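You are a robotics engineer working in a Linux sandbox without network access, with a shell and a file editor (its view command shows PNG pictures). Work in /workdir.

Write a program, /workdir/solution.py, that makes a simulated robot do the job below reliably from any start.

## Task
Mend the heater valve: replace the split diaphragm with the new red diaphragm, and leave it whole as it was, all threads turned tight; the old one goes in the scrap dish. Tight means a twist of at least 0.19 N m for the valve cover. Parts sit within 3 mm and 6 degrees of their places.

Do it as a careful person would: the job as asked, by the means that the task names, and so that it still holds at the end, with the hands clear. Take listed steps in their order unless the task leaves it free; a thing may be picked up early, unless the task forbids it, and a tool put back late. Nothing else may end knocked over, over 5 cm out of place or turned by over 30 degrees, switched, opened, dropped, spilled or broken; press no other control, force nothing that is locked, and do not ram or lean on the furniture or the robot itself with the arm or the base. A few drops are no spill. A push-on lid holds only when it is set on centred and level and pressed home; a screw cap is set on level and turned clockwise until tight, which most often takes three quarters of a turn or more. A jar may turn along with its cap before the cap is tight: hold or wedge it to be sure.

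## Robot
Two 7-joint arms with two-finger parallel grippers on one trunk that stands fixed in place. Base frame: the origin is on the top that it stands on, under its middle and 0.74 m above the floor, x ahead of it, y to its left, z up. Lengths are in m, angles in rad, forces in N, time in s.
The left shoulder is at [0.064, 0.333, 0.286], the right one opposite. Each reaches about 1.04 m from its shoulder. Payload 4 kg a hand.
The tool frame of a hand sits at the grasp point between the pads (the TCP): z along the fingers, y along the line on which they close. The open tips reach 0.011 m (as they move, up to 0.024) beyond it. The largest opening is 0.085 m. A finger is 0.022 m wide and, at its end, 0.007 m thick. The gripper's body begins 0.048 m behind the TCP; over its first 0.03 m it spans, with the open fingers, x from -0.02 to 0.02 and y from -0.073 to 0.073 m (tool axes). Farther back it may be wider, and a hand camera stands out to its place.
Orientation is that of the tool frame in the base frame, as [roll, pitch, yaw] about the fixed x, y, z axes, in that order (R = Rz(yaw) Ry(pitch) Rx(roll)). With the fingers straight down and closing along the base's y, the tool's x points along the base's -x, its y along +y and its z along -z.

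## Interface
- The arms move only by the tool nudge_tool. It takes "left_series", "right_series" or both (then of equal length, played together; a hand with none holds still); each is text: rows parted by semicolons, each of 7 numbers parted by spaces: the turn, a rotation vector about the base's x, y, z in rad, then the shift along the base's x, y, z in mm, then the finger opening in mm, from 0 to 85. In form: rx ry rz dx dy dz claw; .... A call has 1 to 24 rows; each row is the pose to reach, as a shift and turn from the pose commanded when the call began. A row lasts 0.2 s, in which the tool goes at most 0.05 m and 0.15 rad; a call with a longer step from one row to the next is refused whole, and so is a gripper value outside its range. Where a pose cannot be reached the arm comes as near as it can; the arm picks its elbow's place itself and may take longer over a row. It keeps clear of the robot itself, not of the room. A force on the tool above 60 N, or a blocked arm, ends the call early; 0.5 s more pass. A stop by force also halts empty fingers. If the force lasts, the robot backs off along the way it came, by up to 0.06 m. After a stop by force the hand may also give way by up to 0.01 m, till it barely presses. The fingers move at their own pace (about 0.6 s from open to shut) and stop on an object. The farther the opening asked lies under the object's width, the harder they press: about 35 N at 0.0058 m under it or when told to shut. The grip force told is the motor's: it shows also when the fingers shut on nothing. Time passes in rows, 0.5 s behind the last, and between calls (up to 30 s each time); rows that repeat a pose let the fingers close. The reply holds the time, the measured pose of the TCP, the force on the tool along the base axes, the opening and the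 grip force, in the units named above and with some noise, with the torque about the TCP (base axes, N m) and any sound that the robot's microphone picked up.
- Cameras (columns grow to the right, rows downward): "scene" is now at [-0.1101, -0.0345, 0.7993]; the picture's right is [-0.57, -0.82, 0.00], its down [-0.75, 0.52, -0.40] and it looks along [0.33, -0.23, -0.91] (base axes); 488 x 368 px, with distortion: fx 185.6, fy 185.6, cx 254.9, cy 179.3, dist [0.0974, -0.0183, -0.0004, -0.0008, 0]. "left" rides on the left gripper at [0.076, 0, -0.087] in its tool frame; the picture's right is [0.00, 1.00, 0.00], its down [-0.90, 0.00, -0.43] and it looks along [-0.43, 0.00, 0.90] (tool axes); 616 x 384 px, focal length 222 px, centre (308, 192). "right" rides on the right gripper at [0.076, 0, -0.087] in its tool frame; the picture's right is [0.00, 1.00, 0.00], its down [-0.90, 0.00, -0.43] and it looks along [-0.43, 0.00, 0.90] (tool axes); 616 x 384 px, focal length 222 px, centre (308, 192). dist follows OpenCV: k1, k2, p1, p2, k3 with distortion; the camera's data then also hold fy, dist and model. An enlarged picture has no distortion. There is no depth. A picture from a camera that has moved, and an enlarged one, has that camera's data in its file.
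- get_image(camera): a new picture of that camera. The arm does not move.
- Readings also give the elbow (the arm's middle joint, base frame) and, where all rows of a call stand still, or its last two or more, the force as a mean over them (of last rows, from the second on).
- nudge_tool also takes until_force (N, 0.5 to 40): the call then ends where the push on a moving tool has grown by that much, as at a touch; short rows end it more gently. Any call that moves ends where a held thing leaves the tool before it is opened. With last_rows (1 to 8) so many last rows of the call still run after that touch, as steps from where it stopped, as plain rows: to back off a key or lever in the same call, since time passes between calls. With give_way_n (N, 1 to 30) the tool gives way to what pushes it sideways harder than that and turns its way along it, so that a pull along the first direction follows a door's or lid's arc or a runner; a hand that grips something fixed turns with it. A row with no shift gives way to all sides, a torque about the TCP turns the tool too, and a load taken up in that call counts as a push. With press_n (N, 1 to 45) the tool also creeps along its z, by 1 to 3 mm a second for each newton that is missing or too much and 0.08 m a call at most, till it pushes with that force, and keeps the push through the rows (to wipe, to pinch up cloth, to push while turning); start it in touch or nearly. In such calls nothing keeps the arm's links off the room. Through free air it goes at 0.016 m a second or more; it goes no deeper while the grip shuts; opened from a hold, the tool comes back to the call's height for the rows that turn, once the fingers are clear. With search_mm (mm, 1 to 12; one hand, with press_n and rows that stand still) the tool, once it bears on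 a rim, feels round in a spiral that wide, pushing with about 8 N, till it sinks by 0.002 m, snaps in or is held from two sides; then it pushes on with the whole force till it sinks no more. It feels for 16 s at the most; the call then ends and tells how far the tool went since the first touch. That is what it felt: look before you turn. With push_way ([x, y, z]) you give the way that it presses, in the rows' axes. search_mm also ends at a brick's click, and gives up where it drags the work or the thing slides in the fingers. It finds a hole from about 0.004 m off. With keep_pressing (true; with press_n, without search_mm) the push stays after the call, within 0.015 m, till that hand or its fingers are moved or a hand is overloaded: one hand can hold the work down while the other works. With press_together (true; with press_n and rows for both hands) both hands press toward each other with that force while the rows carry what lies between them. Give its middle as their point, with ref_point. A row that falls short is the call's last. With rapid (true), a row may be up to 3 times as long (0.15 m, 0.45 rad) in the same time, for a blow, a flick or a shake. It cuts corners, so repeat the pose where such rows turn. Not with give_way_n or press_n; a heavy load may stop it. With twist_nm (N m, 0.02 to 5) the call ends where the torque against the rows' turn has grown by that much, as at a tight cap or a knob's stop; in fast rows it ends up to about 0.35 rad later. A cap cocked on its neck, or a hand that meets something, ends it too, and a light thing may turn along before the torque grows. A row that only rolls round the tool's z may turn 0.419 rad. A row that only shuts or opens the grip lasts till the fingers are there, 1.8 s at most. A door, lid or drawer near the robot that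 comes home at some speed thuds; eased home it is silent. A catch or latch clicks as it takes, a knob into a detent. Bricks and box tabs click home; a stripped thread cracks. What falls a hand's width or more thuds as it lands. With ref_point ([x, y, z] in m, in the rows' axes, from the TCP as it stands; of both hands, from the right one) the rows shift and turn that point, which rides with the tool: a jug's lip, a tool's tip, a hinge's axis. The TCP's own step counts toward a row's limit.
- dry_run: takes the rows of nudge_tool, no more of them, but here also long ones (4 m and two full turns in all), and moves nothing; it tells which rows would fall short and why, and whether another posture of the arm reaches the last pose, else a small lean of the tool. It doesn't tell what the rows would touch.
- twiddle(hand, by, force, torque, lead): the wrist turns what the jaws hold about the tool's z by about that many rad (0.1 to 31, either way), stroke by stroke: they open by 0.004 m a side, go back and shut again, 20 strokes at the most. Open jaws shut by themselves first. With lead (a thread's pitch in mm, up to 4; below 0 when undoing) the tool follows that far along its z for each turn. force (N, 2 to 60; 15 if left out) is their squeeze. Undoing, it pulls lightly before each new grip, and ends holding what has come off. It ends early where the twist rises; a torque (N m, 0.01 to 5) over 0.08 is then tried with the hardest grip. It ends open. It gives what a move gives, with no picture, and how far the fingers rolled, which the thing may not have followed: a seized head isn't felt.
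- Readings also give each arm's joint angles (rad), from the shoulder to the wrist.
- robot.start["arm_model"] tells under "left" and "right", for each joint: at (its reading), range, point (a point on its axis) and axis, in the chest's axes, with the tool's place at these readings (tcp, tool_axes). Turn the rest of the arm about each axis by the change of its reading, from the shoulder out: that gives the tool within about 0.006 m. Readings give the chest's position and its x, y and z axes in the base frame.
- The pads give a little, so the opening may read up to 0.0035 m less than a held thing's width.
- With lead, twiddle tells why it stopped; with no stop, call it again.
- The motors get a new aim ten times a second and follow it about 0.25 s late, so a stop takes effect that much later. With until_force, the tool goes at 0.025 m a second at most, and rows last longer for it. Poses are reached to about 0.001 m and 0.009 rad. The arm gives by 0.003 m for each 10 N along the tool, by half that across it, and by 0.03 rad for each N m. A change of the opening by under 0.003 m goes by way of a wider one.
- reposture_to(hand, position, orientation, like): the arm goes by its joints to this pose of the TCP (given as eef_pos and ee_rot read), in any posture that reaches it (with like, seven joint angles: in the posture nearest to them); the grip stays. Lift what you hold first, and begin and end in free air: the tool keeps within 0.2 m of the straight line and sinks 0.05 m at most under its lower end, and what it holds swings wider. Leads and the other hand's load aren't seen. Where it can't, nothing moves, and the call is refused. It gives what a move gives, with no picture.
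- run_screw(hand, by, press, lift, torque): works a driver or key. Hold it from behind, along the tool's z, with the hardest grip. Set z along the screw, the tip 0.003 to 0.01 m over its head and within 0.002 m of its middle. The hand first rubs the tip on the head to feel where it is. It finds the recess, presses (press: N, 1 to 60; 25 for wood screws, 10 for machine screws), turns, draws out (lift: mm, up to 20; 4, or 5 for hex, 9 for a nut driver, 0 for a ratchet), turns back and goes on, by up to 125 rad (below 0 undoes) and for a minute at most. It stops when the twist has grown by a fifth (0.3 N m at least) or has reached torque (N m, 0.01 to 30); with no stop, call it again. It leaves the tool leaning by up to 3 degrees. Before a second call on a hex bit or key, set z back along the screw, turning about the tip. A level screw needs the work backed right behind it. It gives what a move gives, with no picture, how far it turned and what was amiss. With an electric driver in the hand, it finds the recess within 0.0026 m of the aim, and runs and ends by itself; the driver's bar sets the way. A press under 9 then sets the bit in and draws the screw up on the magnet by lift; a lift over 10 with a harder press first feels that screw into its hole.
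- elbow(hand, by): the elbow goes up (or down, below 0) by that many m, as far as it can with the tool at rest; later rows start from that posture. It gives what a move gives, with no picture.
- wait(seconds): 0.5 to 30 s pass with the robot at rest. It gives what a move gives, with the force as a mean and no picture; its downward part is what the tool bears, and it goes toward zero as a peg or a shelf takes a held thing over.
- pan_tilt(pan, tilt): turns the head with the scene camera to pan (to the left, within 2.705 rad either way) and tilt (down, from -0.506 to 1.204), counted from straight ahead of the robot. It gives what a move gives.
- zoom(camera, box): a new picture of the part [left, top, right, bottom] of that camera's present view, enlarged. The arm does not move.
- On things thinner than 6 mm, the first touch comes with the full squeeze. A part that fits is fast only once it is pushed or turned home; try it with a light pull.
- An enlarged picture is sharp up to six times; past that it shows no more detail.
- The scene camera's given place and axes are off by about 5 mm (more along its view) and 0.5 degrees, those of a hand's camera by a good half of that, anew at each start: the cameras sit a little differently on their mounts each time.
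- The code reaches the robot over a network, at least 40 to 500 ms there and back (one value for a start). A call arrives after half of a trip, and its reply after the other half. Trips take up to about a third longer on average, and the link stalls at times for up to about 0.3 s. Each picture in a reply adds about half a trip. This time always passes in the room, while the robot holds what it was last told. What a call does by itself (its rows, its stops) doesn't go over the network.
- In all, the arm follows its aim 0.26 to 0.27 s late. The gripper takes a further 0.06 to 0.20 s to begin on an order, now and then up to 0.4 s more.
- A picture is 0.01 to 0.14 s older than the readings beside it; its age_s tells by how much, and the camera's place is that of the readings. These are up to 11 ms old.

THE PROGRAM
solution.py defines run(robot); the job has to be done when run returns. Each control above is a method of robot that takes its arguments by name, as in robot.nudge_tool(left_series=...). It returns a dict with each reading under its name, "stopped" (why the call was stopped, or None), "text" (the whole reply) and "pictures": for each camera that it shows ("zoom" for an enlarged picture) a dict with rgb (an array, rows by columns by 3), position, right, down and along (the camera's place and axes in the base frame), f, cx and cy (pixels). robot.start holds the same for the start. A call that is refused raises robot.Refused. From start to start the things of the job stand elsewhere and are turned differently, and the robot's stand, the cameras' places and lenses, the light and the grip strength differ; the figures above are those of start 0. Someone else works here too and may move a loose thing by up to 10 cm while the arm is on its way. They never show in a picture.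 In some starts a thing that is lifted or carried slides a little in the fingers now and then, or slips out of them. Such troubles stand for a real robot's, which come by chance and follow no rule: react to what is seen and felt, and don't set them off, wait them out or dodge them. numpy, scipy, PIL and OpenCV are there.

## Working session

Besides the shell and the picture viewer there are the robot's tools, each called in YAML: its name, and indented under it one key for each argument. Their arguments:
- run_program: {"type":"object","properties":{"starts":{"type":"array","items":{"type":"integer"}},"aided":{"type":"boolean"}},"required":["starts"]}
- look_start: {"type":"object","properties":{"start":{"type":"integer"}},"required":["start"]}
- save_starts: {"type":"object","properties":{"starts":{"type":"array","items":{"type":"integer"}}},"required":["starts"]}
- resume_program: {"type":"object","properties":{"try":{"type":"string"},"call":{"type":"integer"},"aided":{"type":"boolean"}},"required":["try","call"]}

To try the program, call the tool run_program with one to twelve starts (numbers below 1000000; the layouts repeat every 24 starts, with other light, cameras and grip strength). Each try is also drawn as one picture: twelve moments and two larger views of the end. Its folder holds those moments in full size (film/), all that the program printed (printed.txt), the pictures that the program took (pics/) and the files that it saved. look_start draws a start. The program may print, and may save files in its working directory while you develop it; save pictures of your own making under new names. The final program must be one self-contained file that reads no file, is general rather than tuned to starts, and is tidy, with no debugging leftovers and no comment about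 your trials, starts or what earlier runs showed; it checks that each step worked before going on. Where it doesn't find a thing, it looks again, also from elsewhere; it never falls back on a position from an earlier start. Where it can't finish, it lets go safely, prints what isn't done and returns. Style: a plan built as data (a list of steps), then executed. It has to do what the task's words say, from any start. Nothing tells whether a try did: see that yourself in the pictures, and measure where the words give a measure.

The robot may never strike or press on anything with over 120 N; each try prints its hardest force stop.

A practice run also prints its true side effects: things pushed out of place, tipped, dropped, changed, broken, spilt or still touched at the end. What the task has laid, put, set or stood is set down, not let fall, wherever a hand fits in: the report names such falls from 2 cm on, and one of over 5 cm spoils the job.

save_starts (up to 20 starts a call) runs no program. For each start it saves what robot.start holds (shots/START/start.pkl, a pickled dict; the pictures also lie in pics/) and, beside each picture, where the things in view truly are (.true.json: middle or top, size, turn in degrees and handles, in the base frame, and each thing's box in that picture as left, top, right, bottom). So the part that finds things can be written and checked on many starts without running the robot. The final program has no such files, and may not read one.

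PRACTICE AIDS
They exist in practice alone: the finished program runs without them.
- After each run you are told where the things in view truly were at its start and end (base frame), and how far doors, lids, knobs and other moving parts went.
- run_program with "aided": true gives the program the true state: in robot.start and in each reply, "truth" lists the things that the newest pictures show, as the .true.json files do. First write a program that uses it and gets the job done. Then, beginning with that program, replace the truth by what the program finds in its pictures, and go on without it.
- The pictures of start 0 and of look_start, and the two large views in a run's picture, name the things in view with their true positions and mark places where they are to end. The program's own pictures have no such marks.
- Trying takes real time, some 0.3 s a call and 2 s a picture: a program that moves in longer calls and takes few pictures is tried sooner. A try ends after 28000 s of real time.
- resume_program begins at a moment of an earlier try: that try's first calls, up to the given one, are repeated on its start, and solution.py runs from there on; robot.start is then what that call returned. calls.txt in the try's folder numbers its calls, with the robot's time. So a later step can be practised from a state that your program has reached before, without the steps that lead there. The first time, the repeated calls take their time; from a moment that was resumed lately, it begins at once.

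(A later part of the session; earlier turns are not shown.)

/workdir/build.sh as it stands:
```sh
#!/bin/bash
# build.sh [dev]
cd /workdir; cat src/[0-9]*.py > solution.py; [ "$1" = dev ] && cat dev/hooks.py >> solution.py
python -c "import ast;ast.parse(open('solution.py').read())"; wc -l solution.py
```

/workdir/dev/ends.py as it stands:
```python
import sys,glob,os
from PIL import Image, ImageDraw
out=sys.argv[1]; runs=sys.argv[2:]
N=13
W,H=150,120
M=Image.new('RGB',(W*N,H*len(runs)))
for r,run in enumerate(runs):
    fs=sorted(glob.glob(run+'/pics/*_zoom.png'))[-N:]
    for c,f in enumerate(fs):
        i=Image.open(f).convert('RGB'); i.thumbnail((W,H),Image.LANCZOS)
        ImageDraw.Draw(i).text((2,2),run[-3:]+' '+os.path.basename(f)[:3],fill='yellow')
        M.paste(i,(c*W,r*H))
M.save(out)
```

run_program:
  starts: [25,43,49,67]
  aided: true

```text
start 25: the program ran to its end; ended at 165 s after 92 calls; force stops 0; side effects: va new on the floor; picture: runs/079_start25/film.png
truly, at the start (base frame, m): heater valve middle [0.354, -0.272, 0.028], turned -43.0 degrees; red diaphragm middle [0.159, -0.088, 0.017], turned -103.0 degrees; push pin middle [0.354, -0.272, 0.081], turned -43.0 degrees; valve cover middle [0.354, -0.272, 0.072], turned -43.0 degrees; scrap top [0.412, -0.454, 0.004], turned -37.0 degrees; heater valve leaflet middle [0.487, -0.122, 0.133], turned -47.0 degrees; scrap dish middle [0.412, -0.454, 0.01], turned -37.0 degrees
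truly, at the end (base frame, m): heater valve middle [0.354, -0.272, 0.028], turned -43.0 degrees; red diaphragm middle [0.235, -1.326, -0.73], turned -19.0 degrees; valve cover middle [0.354, -0.272, 0.072], turned -43.0 degrees; scrap top [0.412, -0.454, 0.004], turned -37.0 degrees; scrap dish middle [0.412, -0.454, 0.01], turned -37.0 degrees; heater valve leaflet middle [0.487, -0.122, 0.133], turned -47.0 degrees
flip: it found no way there; nothing moved
flip: the red diaphragm is not to be seen
flip: the red diaphragm is not to be seen
Not done: flip; cramp; RECOVER

start 43: the program ran to its end; ended at 336 s after 163 calls; force stops 0; side effects: none; picture: runs/079_start43/film.png
truly, at the start (base frame, m): heater valve middle [0.247, -0.363, 0.028], turned -105.0 degrees; red diaphragm middle [0.401, -0.276, 0.009], turned 150.0 degrees; valve cover middle [0.247, -0.363, 0.072], turned -105.0 degrees; scrap top [0.384, -0.491, 0.004], turned -68.0 degrees; scrap dish middle [0.384, -0.491, 0.01], turned -68.0 degrees; heater valve leaflet middle [0.452, -0.087, 0.133], turned -47.0 degrees
truly, at the end (base frame, m): heater valve middle [0.247, -0.363, 0.028], turned -105.0 degrees; red diaphragm middle [0.389, -0.311, 0.009], turned -149.0 degrees; valve cover middle [0.247, -0.363, 0.072], turned -105.0 degrees; scrap dish middle [0.384, -0.491, 0.01], turned -68.0 degrees; heater valve leaflet middle [0.452, -0.087, 0.133], turned -47.0 degrees; repair mat middle [0.132, -0.138, 0.004], turned -25.0 degrees
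cramped at [330.0, -365.4, 0.0]
The valve is mended.

start 49: the program ran to its end; ended at 224 s after 118 calls; force stops 0; side effects: none; picture: runs/079_start49/film.png
truly, at the start (base frame, m): heater valve middle [0.354, -0.272, 0.028], turned -43.0 degrees; red diaphragm middle [0.159, -0.088, 0.017], turned -103.0 degrees; push pin middle [0.354, -0.272, 0.081], turned -43.0 degrees; valve cover middle [0.354, -0.272, 0.072], turned -43.0 degrees; scrap top [0.412, -0.454, 0.004], turned -37.0 degrees; heater valve leaflet middle [0.487, -0.122, 0.133], turned -47.0 degrees; scrap dish middle [0.412, -0.454, 0.01], turned -37.0 degrees
truly, at the end (base frame, m): heater valve middle [0.354, -0.272, 0.028], turned -43.0 degrees; red diaphragm middle [0.21, -0.351, 0.009], turned -169.0 degrees; valve cover middle [0.354, -0.272, 0.072], turned -43.0 degrees; scrap dish middle [0.412, -0.454, 0.01], turned -37.0 degrees; repair mat middle [0.114, -0.142, 0.004], turned -46.0 degrees; heater valve leaflet middle [0.487, -0.122, 0.133], turned -47.0 degrees
cramped at [412.2, -342.0, 0.0]
The valve is mended.

start 67: the program ran to its end; ended at 226 s after 117 calls; force stops 0; side effects: none; picture: runs/079_start67/film.png
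truly, at the start (base frame, m): heater valve middle [0.247, -0.363, 0.028], turned -105.0 degrees; red diaphragm middle [0.401, -0.276, 0.009], turned 150.0 degrees; valve cover middle [0.247, -0.363, 0.072], turned -105.0 degrees; scrap top [0.384, -0.491, 0.004], turned -68.0 degrees; scrap dish middle [0.384, -0.491, 0.01], turned -68.0 degrees; heater valve leaflet middle [0.452, -0.087, 0.133], turned -47.0 degrees
truly, at the end (base frame, m): heater valve middle [0.247, -0.363, 0.028], turned -105.0 degrees; red diaphragm middle [0.411, -0.33, 0.009], turned 48.0 degrees; valve cover middle [0.247, -0.363, 0.072], turned -105.0 degrees; scrap top [0.384, -0.491, 0.004], turned -68.0 degrees; scrap dish middle [0.384, -0.491, 0.01], turned -68.0 degrees; heater valve leaflet middle [0.452, -0.087, 0.133], turned -47.0 degrees; repair mat middle [0.132, -0.138, 0.004], turned -25.0 degrees
cramped at [280.3, -437.1, 0.0]
RECOVER: the red diaphragm is not between the fingers
The valve is mended.
```

```bash
cd /workdir; cp dev/solution_v72.py solution.py; for d in runs/079_*; do echo "#### $d"; sed -n '/^== RECOVER/,$p' $d/log.txt | grep "^!!\|righting\|fetching\|solid" | sed 's/red diaphragm//; s/axis\[[^]]*\]//; s/at\[[^]]*\]//; s/mid\[[^]]*\]//' | cut -c1-130; done
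```

```text
#### runs/079_start25
#### runs/079_start43
    solid  s0.87   tilt151  T[0.332, -0.365, 0.01] 151 0s
    solid  s0.93   tilt149  T[0.332, -0.365, 0.01] 151 0s
    righting cost 1.98 [336.5, -364.6, 23.4] [-4. 43.]
    fetching [335.8, -364.9, 25.0] [-8. 20.] 56.1
    solid  s0.88   tilt150  T[0.453, -0.352, 0.01] 152 0s
    solid  s0.94   tilt150  T[0.453, -0.352, 0.01] 152 0s
    righting cost 1.46 [455.3, -355.5, 21.9] [117. -54.]
    solid  s0.90   tilt4  T[0.276, -0.2, 0.009] 0 0s
    solid  s0.95   tilt3  T[0.276, -0.2, 0.009] 0 0s
#### runs/079_start49
    solid  s0.71   tilt1  T[0.41, -0.343, 0.009] 0 0s
    solid  s0.60   tilt3  T[0.41, -0.343, 0.009] 0 0s
#### runs/079_start67
    solid  s0.76   tilt12  T[0.279, -0.438, 0.014] 11 0s
    solid  s0.92   tilt11  T[0.279, -0.438, 0.014] 11 0s
!! Trouble('the  is not between the fingers') ['put_aside', 'pick_up', 'close_on']
```

```bash
cd /workdir; ./build.sh dev; cat dev/res2.py >> solution.py; echo "_ATT=6; _STEPS=FITTING[:1]" >> solution.py
```

```text
2017 solution.py
```

resume_program:
  try: "073_start24554"
  call: 154
  aided: true

```text
start 24554: the program ran to its end; ended at 511 s after 123 calls; force stops 0; side effects: none; picture: runs/080_start24554/film.png
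truly, at the start (base frame, m): heater valve middle [0.263, -0.206, 0.028], turned -38.0 degrees; red diaphragm middle [0.077, -0.152, 0.017], turned -125.0 degrees; valve cover middle [0.263, -0.206, 0.072], turned -38.0 degrees; scrap top [0.462, -0.15, 0.004], turned -3.0 degrees; heater valve leaflet middle [0.338, 0.103, 0.133], turned -7.0 degrees; scrap dish middle [0.462, -0.15, 0.01], turned -3.0 degrees
truly, at the end (base frame, m): heater valve middle [0.263, -0.207, 0.028], turned -38.0 degrees; red diaphragm middle [0.264, -0.208, 0.059], turned -9.0 degrees; push pin middle [0.31, -0.068, 0.028], turned -23.0 degrees; valve cover middle [0.408, -0.331, 0.027], turned 150.0 degrees; split diaphragm middle [0.462, -0.151, 0.013], turned -38.0 degrees; scrap top [0.463, -0.15, 0.004], turned -3.0 degrees; scrap dish middle [0.463, -0.15, 0.01], turned -3.0 degrees; repair mat middle [0.06, -0.15, 0.004], turned -1.0 degrees; heater valve leaflet middle [0.338, 0.103, 0.133], turned -7.0 degrees
fit the red diaphragm: the red diaphragm slipped out of the fingers
```

```bash
cd /workdir; ./build.sh; cp solution.py dev/solution_v81.py; awk 'length>120' solution.py; python -m pyflakes solution.py 2>&1 | head -3; d=$(ls -d runs/*_start24554 | tail -1); grep "^!!\|righting\|fetching\|solid" $d/log.txt | sed 's/red diaphragm//; s/axis\[[^]]*\]//; s/at\[[^]]*\]//; s/mid\[[^]]*\]//' | cut -c1-130
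```

```text
1942 solution.py
python3.13: No module named pyflakes
    solid  s0.85   tilt149  T[0.264, -0.124, 0.01] 152 0s
    solid  s0.91   tilt151  T[0.264, -0.124, 0.01] 152 0s
    righting cost 3.89 [267.5, -127.4, 23.4] [129. -43.]
    fetching [263.2, -122.1, 23.8] [90. -0.] 54.8
    solid  s0.81   tilt149  T[0.528, -0.315, 0.01] 152 0s
    solid  s0.86   tilt150  T[0.528, -0.315, 0.01] 152 0s
    righting cost 0.78 [529.7, -319.0, 23.3] [-76.  43.]
    solid  s0.90   tilt3  T[0.686, -0.294, 0.009] 0 0s
    solid  s0.95   tilt2  T[0.686, -0.294, 0.009] 0 0s
!! Trouble('the  slipped out of the fingers') ['fit_in', 'insert', 'settle', 'move', 'play']
```

run_program:
  starts: [130058,663320,482213,777601,309130,556812,894254,118095,640817,227539,953061,432023]
  aided: false

```text
start 130058: the program ran to its end; ended at 601 s after 310 calls; force stops 0; side effects: none; picture: runs/081_start130058/film.png
truly, at the start (base frame, m): heater valve middle [0.263, -0.206, 0.028], turned -38.0 degrees; red diaphragm middle [0.077, -0.152, 0.017], turned -125.0 degrees; push pin middle [0.263, -0.206, 0.081], turned -38.0 degrees; valve cover middle [0.263, -0.206, 0.072], turned -38.0 degrees; scrap top [0.462, -0.15, 0.004], turned -3.0 degrees; heater valve leaflet middle [0.338, 0.103, 0.133], turned -7.0 degrees; scrap dish middle [0.462, -0.15, 0.01], turned -3.0 degrees
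truly, at the end (base frame, m): heater valve middle [0.263, -0.206, 0.028], turned -37.0 degrees; red diaphragm middle [0.263, -0.206, 0.059], turned 126.0 degrees; push pin middle [0.263, -0.206, 0.081], turned -44.0 degrees; valve cover middle [0.263, -0.206, 0.072], turned 96.0 degrees; split diaphragm middle [0.466, -0.151, 0.013], turned -37.0 degrees; scrap top [0.462, -0.15, 0.004], turned -3.0 degrees; scrap dish middle [0.462, -0.15, 0.01], turned -3.0 degrees; heater valve leaflet middle [0.338, 0.103, 0.133], turned -7.0 degrees
unscrew the cover: the valve cover does not come away
fit the red diaphragm: the red diaphragm slipped out of the fingers
set the cover on: the valve cover slipped out of the fingers
The valve is mended.

start 663320: the program ran to its end; ended at 512 s after 264 calls; force stops 0; side effects: none; picture: runs/081_start663320/film.png
truly, at the start (base frame, m): heater valve middle [0.279, 0.282, 0.028], turned -90.0 degrees; red diaphragm middle [0.165, 0.333, 0.009], turned 32.0 degrees; push pin middle [0.279, 0.282, 0.081], turned -90.0 degrees; valve cover middle [0.279, 0.282, 0.072], turned -90.0 degrees; scrap top [0.125, 0.087, 0.004], turned -87.0 degrees; heater valve leaflet middle [0.446, 0.207, 0.133], turned -91.0 degrees; scrap dish middle [0.125, 0.087, 0.01], turned -87.0 degrees; repair mat middle [0.188, 0.507, 0.004], turned -99.0 degrees
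truly, at the end (base frame, m): heater valve middle [0.278, 0.283, 0.028], turned -93.0 degrees; valve cover middle [0.278, 0.283, 0.072], turned -58.0 degrees; split diaphragm middle [0.126, 0.087, 0.013], turned 173.0 degrees; scrap top [0.125, 0.087, 0.004], turned -87.0 degrees; scrap dish middle [0.125, 0.087, 0.01], turned -87.0 degrees; heater valve leaflet middle [0.446, 0.207, 0.133], turned -91.0 degrees
The valve is mended.

start 482213: the program ran to its end; ended at 529 s after 258 calls; force stops 0; side effects: none; picture: runs/081_start482213/film.png
truly, at the start (base frame, m): heater valve middle [0.298, 0.168, 0.028], turned 154.0 degrees; red diaphragm middle [0.467, 0.214, 0.017], turned -131.0 degrees; valve cover middle [0.298, 0.168, 0.072], turned 154.0 degrees; scrap top [0.13, 0.159, 0.004], turned 170.0 degrees; heater valve leaflet middle [0.364, -0.104, 0.133], turned 161.0 degrees; repair mat middle [0.548, 0.234, 0.004], turned 177.0 degrees; scrap dish middle [0.13, 0.159, 0.01], turned 170.0 degrees
truly, at the end (base frame, m): heater valve middle [0.298, 0.169, 0.028], turned 154.0 degrees; push pin middle [0.298, 0.169, 0.081], turned 147.0 degrees; valve cover middle [0.298, 0.169, 0.072], turned -165.0 degrees; split diaphragm middle [0.132, 0.158, 0.013], turned 87.0 degrees; scrap top [0.13, 0.159, 0.004], turned 170.0 degrees; scrap dish middle [0.13, 0.159, 0.01], turned 170.0 degrees; heater valve leaflet middle [0.364, -0.104, 0.133], turned 161.0 degrees
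The valve is mended.

start 777601: the program ran to its end; ended at 550 s after 264 calls; force stops 0; side effects: none; picture: runs/081_start777601/film.png
truly, at the start (base frame, m): heater valve middle [0.354, -0.272, 0.028], turned -43.0 degrees; red diaphragm middle [0.159, -0.088, 0.017], turned -103.0 degrees; push pin middle [0.354, -0.272, 0.081], turned -43.0 degrees; valve cover middle [0.354, -0.272, 0.072], turned -43.0 degrees; scrap top [0.412, -0.454, 0.004], turned -37.0 degrees; heater valve leaflet middle [0.487, -0.122, 0.133], turned -47.0 degrees; scrap dish middle [0.412, -0.454, 0.01], turned -37.0 degrees
truly, at the end (base frame, m): heater valve middle [0.355, -0.271, 0.028], turned -43.0 degrees; red diaphragm middle [0.355, -0.271, 0.059], turned -163.0 degrees; valve cover middle [0.355, -0.271, 0.072], turned -16.0 degrees; split diaphragm middle [0.411, -0.454, 0.013], turned -87.0 degrees; scrap top [0.412, -0.454, 0.004], turned -37.0 degrees; scrap dish middle [0.412, -0.454, 0.01], turned -37.0 degrees; heater valve leaflet middle [0.487, -0.122, 0.133], turned -47.0 degrees
set the cover on: the valve cover slipped out of the fingers
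The valve is mended.

start 309130: the program ran to its end; ended at 641 s after 341 calls; force stops 0; side effects: none; picture: runs/081_start309130/film.png
truly, at the start (base frame, m): heater valve middle [0.286, 0.266, 0.028], turned -173.0 degrees; red diaphragm middle [0.247, 0.064, 0.009], turned -65.0 degrees; push pin middle [0.286, 0.266, 0.081], turned -173.0 degrees; valve cover middle [0.286, 0.266, 0.072], turned -173.0 degrees; scrap top [0.131, 0.139, 0.004], turned 171.0 degrees; heater valve leaflet middle [0.323, -0.098, 0.133], turned 177.0 degrees; repair mat middle [0.575, 0.171, 0.004], turned 151.0 degrees; scrap dish middle [0.131, 0.139, 0.01], turned 171.0 degrees
truly, at the end (base frame, m): heater valve middle [0.285, 0.266, 0.028], turned -174.0 degrees; valve cover middle [0.285, 0.266, 0.072], turned -122.0 degrees; split diaphragm middle [0.132, 0.138, 0.013], turned 113.0 degrees; scrap top [0.13, 0.139, 0.004], turned 171.0 degrees; scrap dish middle [0.13, 0.139, 0.01], turned 171.0 degrees; heater valve leaflet middle [0.323, -0.098, 0.133], turned 177.0 degrees
put the push pin aside: the push pin slipped out of the fingers
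put the push pin aside: the push pin could not be measured
The valve is mended.

start 556812: the program ran to its end; ended at 498 s after 244 calls; force stops 0; side effects: none; picture: runs/081_start556812/film.png
truly, at the start (base frame, m): heater valve middle [0.326, 0.203, 0.028], turned 151.0 degrees; red diaphragm middle [0.509, 0.202, 0.017], turned 7.0 degrees; push pin middle [0.326, 0.203, 0.081], turned 151.0 degrees; valve cover middle [0.326, 0.203, 0.072], turned 151.0 degrees; scrap top [0.13, 0.176, 0.004], turned -164.0 degrees; heater valve leaflet middle [0.357, -0.107, 0.133], turned -169.0 degrees; repair mat middle [0.54, 0.175, 0.004], turned 180.0 degrees; scrap dish middle [0.13, 0.176, 0.01], turned -164.0 degrees
truly, at the end (base frame, m): heater valve middle [0.328, 0.204, 0.028], turned 155.0 degrees; valve cover middle [0.328, 0.204, 0.072], turned -161.0 degrees; split diaphragm middle [0.13, 0.176, 0.013], turned 77.0 degrees; scrap top [0.13, 0.176, 0.004], turned -164.0 degrees; scrap dish middle [0.13, 0.176, 0.01], turned -164.0 degrees; heater valve leaflet middle [0.357, -0.107, 0.133], turned -169.0 degrees; repair mat middle [0.54, 0.175, 0.004], turned -180.0 degrees
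The valve is mended.

start 894254: the program ran to its end; ended at 547 s after 262 calls; force stops 0; side effects: none; picture: runs/081_start894254/film.png
truly, at the start (base frame, m): heater valve middle [0.346, -0.283, 0.028], turned -53.0 degrees; red diaphragm middle [0.252, -0.151, 0.015], turned -122.0 degrees; push pin middle [0.346, -0.283, 0.081], turned -53.0 degrees; valve cover middle [0.346, -0.283, 0.072], turned -53.0 degrees; scrap top [0.398, -0.475, 0.004], turned -71.0 degrees; heater valve leaflet middle [0.435, -0.095, 0.133], turned -45.0 degrees; scrap dish middle [0.398, -0.475, 0.01], turned -71.0 degrees
truly, at the end (base frame, m): heater valve middle [0.346, -0.281, 0.028], turned -53.0 degrees; red diaphragm middle [0.346, -0.281, 0.059], turned -156.0 degrees; valve cover middle [0.346, -0.281, 0.072], turned 15.0 degrees; split diaphragm middle [0.4, -0.475, 0.013], turned -75.0 degrees; scrap top [0.398, -0.475, 0.004], turned -71.0 degrees; scrap dish middle [0.398, -0.475, 0.01], turned -71.0 degrees; heater valve leaflet middle [0.435, -0.095, 0.133], turned -45.0 degrees
The valve is mended.

start 118095: the program ran to its end; ended at 527 s after 253 calls; force stops 0; side effects: none; picture: runs/081_start118095/film.png
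truly, at the start (base frame, m): heater valve middle [0.351, -0.23, 0.028], turned -37.0 degrees; red diaphragm middle [0.152, -0.059, 0.017], turned -37.0 degrees; push pin middle [0.351, -0.23, 0.081], turned -37.0 degrees; valve cover middle [0.351, -0.23, 0.072], turned -37.0 degrees; scrap top [0.402, -0.466, 0.004], turned -23.0 degrees; heater valve leaflet middle [0.487, -0.129, 0.133], turned -46.0 degrees; scrap dish middle [0.402, -0.466, 0.01], turned -23.0 degrees
truly, at the end (base frame, m): heater valve middle [0.351, -0.229, 0.028], turned -38.0 degrees; red diaphragm middle [0.351, -0.229, 0.059], turned -82.0 degrees; push pin middle [0.351, -0.229, 0.081], turned -45.0 degrees; valve cover middle [0.351, -0.229, 0.072], turned 8.0 degrees; split diaphragm middle [0.404, -0.462, 0.013], turned -96.0 degrees; scrap top [0.402, -0.465, 0.004], turned -23.0 degrees; scrap dish middle [0.402, -0.465, 0.01], turned -23.0 degrees; heater valve leaflet middle [0.487, -0.129, 0.133], turned -46.0 degrees
The valve is mended.

start 640817: the program ran to its end; ended at 601 s after 255 calls; force stops 0; side effects: none; picture: runs/081_start640817/film.png
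truly, at the start (base frame, m): heater valve middle [0.314, 0.179, 0.028], turned 156.0 degrees; red diaphragm middle [0.491, 0.057, 0.014], turned -39.0 degrees; push pin middle [0.314, 0.179, 0.081], turned 156.0 degrees; valve cover middle [0.314, 0.179, 0.072], turned 156.0 degrees; scrap top [0.128, 0.139, 0.004], turned 157.0 degrees; heater valve leaflet middle [0.334, -0.104, 0.133], turned 177.0 degrees; repair mat middle [0.58, 0.139, 0.004], turned 160.0 degrees; scrap dish middle [0.128, 0.139, 0.01], turned 157.0 degrees
truly, at the end (base frame, m): heater valve middle [0.312, 0.177, 0.028], turned 155.0 degrees; push pin middle [0.312, 0.177, 0.081], turned 147.0 degrees; valve cover middle [0.312, 0.177, 0.072], turned -173.0 degrees; split diaphragm middle [0.127, 0.139, 0.013], turned 81.0 degrees; scrap top [0.128, 0.139, 0.004], turned 157.0 degrees; scrap dish middle [0.128, 0.139, 0.01], turned 157.0 degrees; heater valve leaflet middle [0.334, -0.104, 0.133], turned 177.0 degrees
The valve is mended.

start 227539: the program ran to its end; ended at 576 s after 274 calls; force stops 0; side effects: none; picture: runs/081_start227539/film.png
truly, at the start (base frame, m): heater valve middle [0.247, -0.363, 0.028], turned -105.0 degrees; red diaphragm middle [0.401, -0.276, 0.009], turned 150.0 degrees; push pin middle [0.247, -0.363, 0.081], turned -105.0 degrees; valve cover middle [0.247, -0.363, 0.072], turned -105.0 degrees; scrap top [0.384, -0.491, 0.004], turned -68.0 degrees; heater valve leaflet middle [0.452, -0.087, 0.133], turned -47.0 degrees; scrap dish middle [0.384, -0.491, 0.01], turned -68.0 degrees
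truly, at the end (base frame, m): heater valve middle [0.247, -0.362, 0.028], turned -104.0 degrees; push pin middle [0.247, -0.362, 0.081], turned -105.0 degrees; valve cover middle [0.247, -0.362, 0.072], turned -62.0 degrees; split diaphragm middle [0.386, -0.491, 0.013], turned -118.0 degrees; scrap top [0.384, -0.491, 0.004], turned -68.0 degrees; scrap dish middle [0.384, -0.491, 0.01], turned -68.0 degrees; heater valve leaflet middle [0.452, -0.087, 0.133], turned -47.0 degrees
fit the red diaphragm: the red diaphragm is not between the fingers
The valve is mended.

start 953061: the program ran to its end; ended at 552 s after 278 calls; force stops 0; side effects: none; picture: runs/081_start953061/film.png
truly, at the start (base frame, m): heater valve middle [0.281, -0.367, 0.028], turned -62.0 degrees; red diaphragm middle [0.161, -0.16, 0.017], turned 56.0 degrees; push pin middle [0.281, -0.367, 0.081], turned -62.0 degrees; valve cover middle [0.281, -0.367, 0.072], turned -62.0 degrees; scrap top [0.411, -0.456, 0.004], turned -52.0 degrees; heater valve leaflet middle [0.478, -0.12, 0.133], turned -34.0 degrees; scrap dish middle [0.411, -0.456, 0.01], turned -52.0 degrees
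truly, at the end (base frame, m): heater valve middle [0.281, -0.367, 0.028], turned -63.0 degrees; red diaphragm middle [0.28, -0.367, 0.059], turned 3.0 degrees; valve cover middle [0.281, -0.367, 0.072], turned -11.0 degrees; split diaphragm middle [0.409, -0.458, 0.013], turned -71.0 degrees; scrap top [0.411, -0.456, 0.004], turned -52.0 degrees; scrap dish middle [0.411, -0.456, 0.01], turned -52.0 degrees; heater valve leaflet middle [0.478, -0.12, 0.133], turned -34.0 degrees
set the cover on: the valve cover is not between the fingers
The valve is mended.

start 432023: the program ran to its end; ended at 552 s after 255 calls; force stops 0; side effects: none; picture: runs/081_start432023/film.png
truly, at the start (base frame, m): heater valve middle [0.319, 0.227, 0.028], turned -169.0 degrees; red diaphragm middle [0.413, 0.109, 0.009], turned 146.0 degrees; push pin middle [0.319, 0.227, 0.081], turned -169.0 degrees; valve cover middle [0.319, 0.227, 0.072], turned -169.0 degrees; scrap top [0.138, 0.199, 0.004], turned 173.0 degrees; heater valve leaflet middle [0.346, -0.095, 0.133], turned 176.0 degrees; repair mat middle [0.556, 0.212, 0.004], turned -161.0 degrees
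truly, at the end (base frame, m): heater valve middle [0.316, 0.226, 0.028], turned -169.0 degrees; push pin middle [0.316, 0.227, 0.081], turned -163.0 degrees; valve cover middle [0.316, 0.226, 0.072], turned -122.0 degrees; split diaphragm middle [0.139, 0.197, 0.013], turned 154.0 degrees; scrap top [0.138, 0.199, 0.004], turned 173.0 degrees; scrap dish middle [0.138, 0.199, 0.01], turned 173.0 degrees; heater valve leaflet middle [0.346, -0.095, 0.133], turned 176.0 degrees
The valve is mended.
```

```bash
cd /workdir; cmp solution.py dev/solution_v81.py && echo same; cmp solution.py runs/081_start130058/solution.py && echo ran; timeout 60 python dev/ends.py /tmp/e1.png runs/081_*; grep -n "open(\|pickle\|truth\|log(" solution.py | head
```

```text
same
ran
198:    return np.log(smooth[..., 0] / smooth[..., 1]), np.log(smooth[..., 2] / smooth[..., 1]), smooth.max(-1)
219:            "red": warm * reddish, "brass": warm * (1 - reddish), "light": np.log(light),
222:            "black": (1 - green) * above(np.log(dark), np.log(light), 0.25)}
```

View /tmp/e1.png

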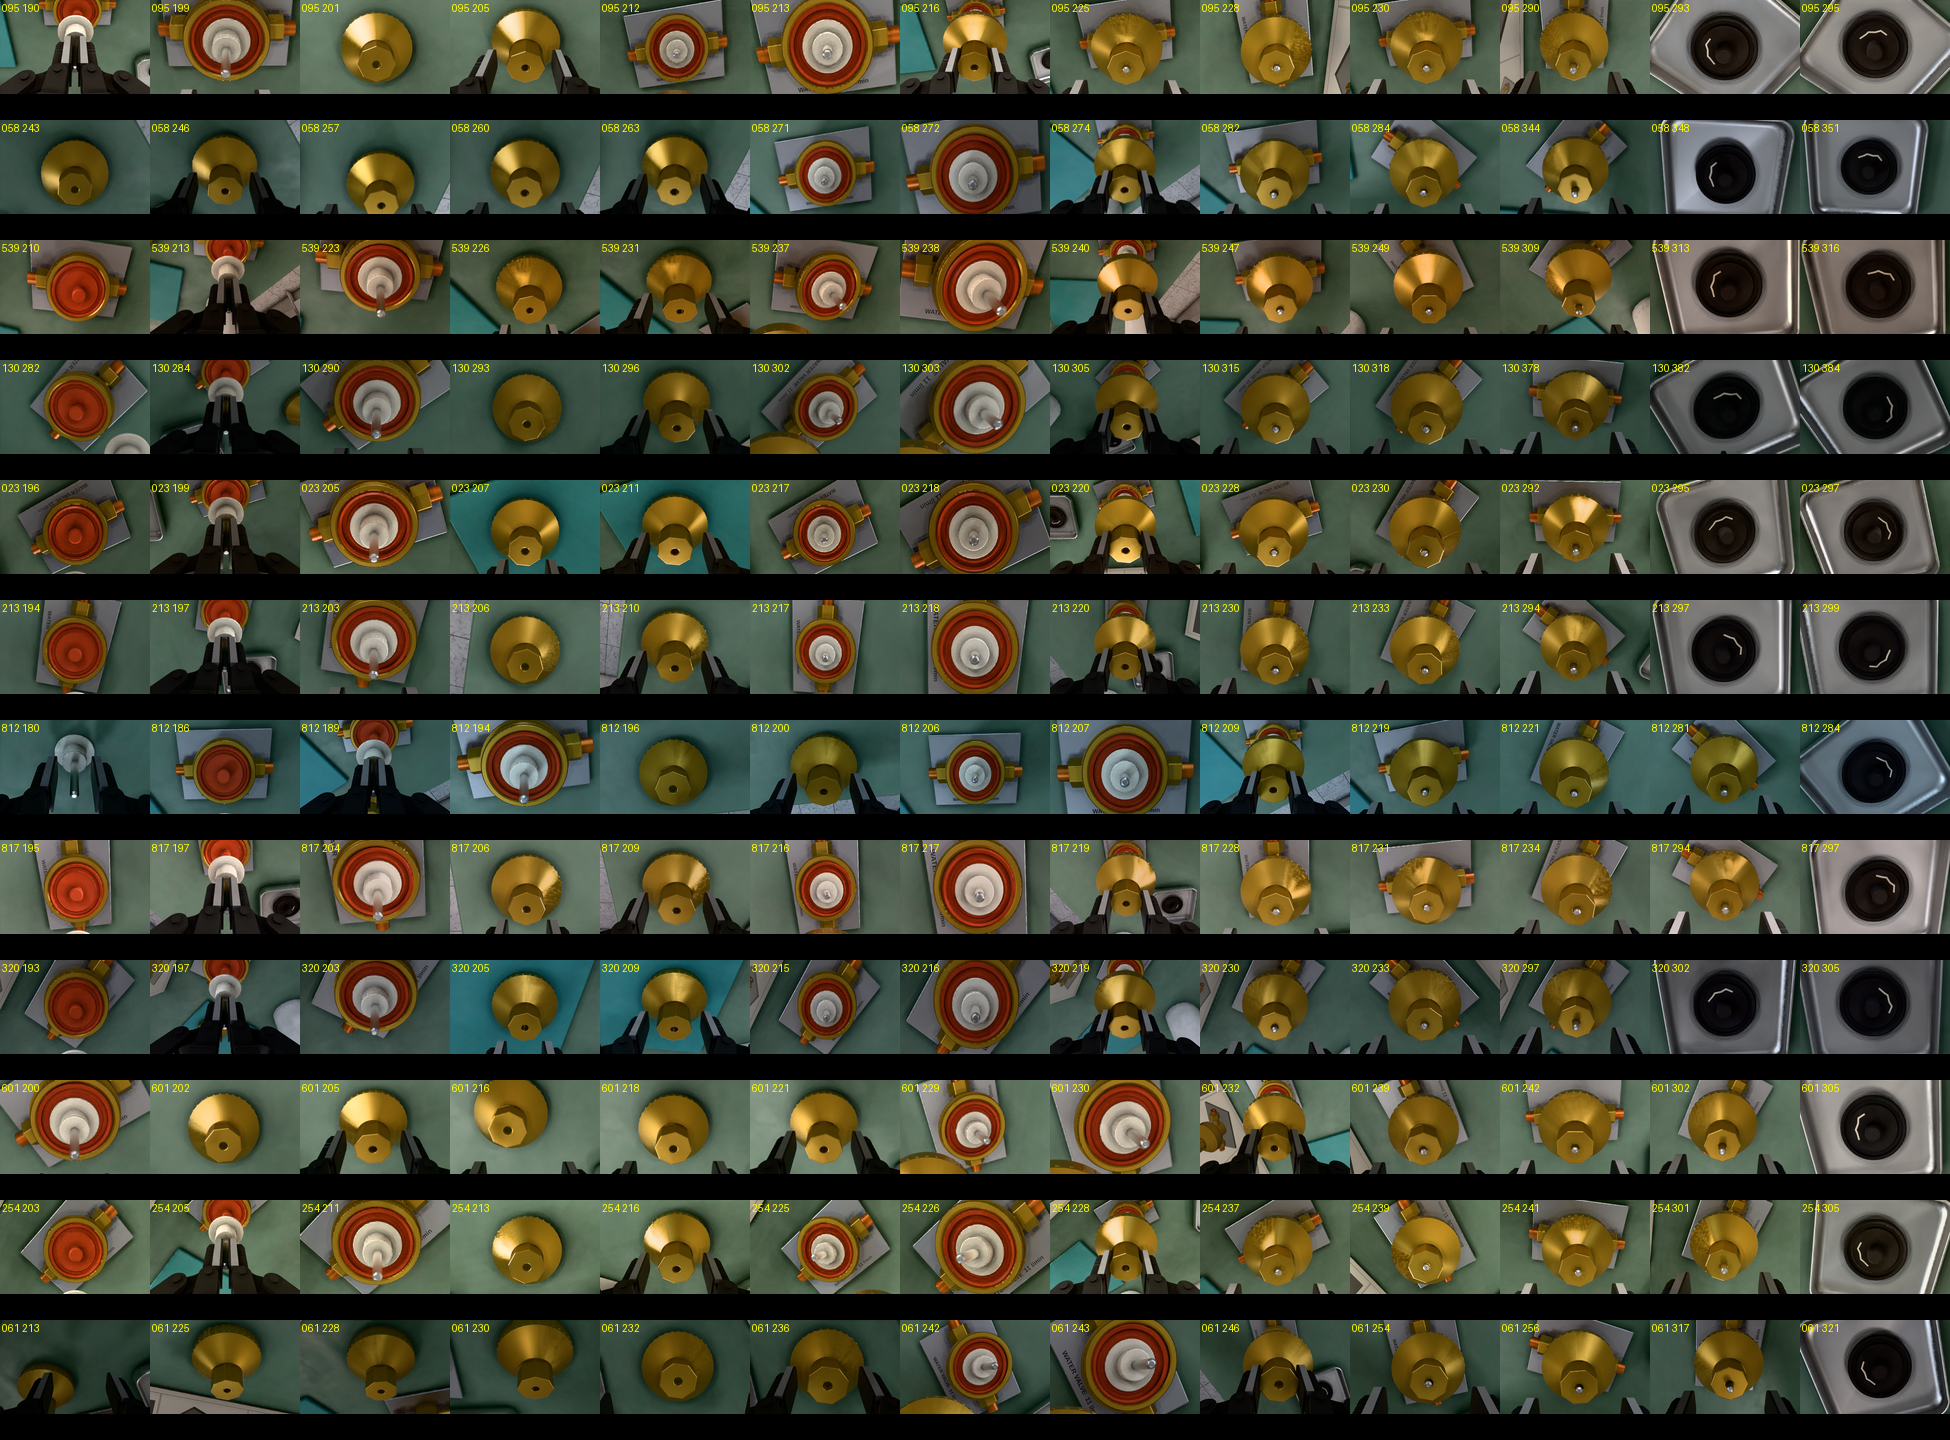

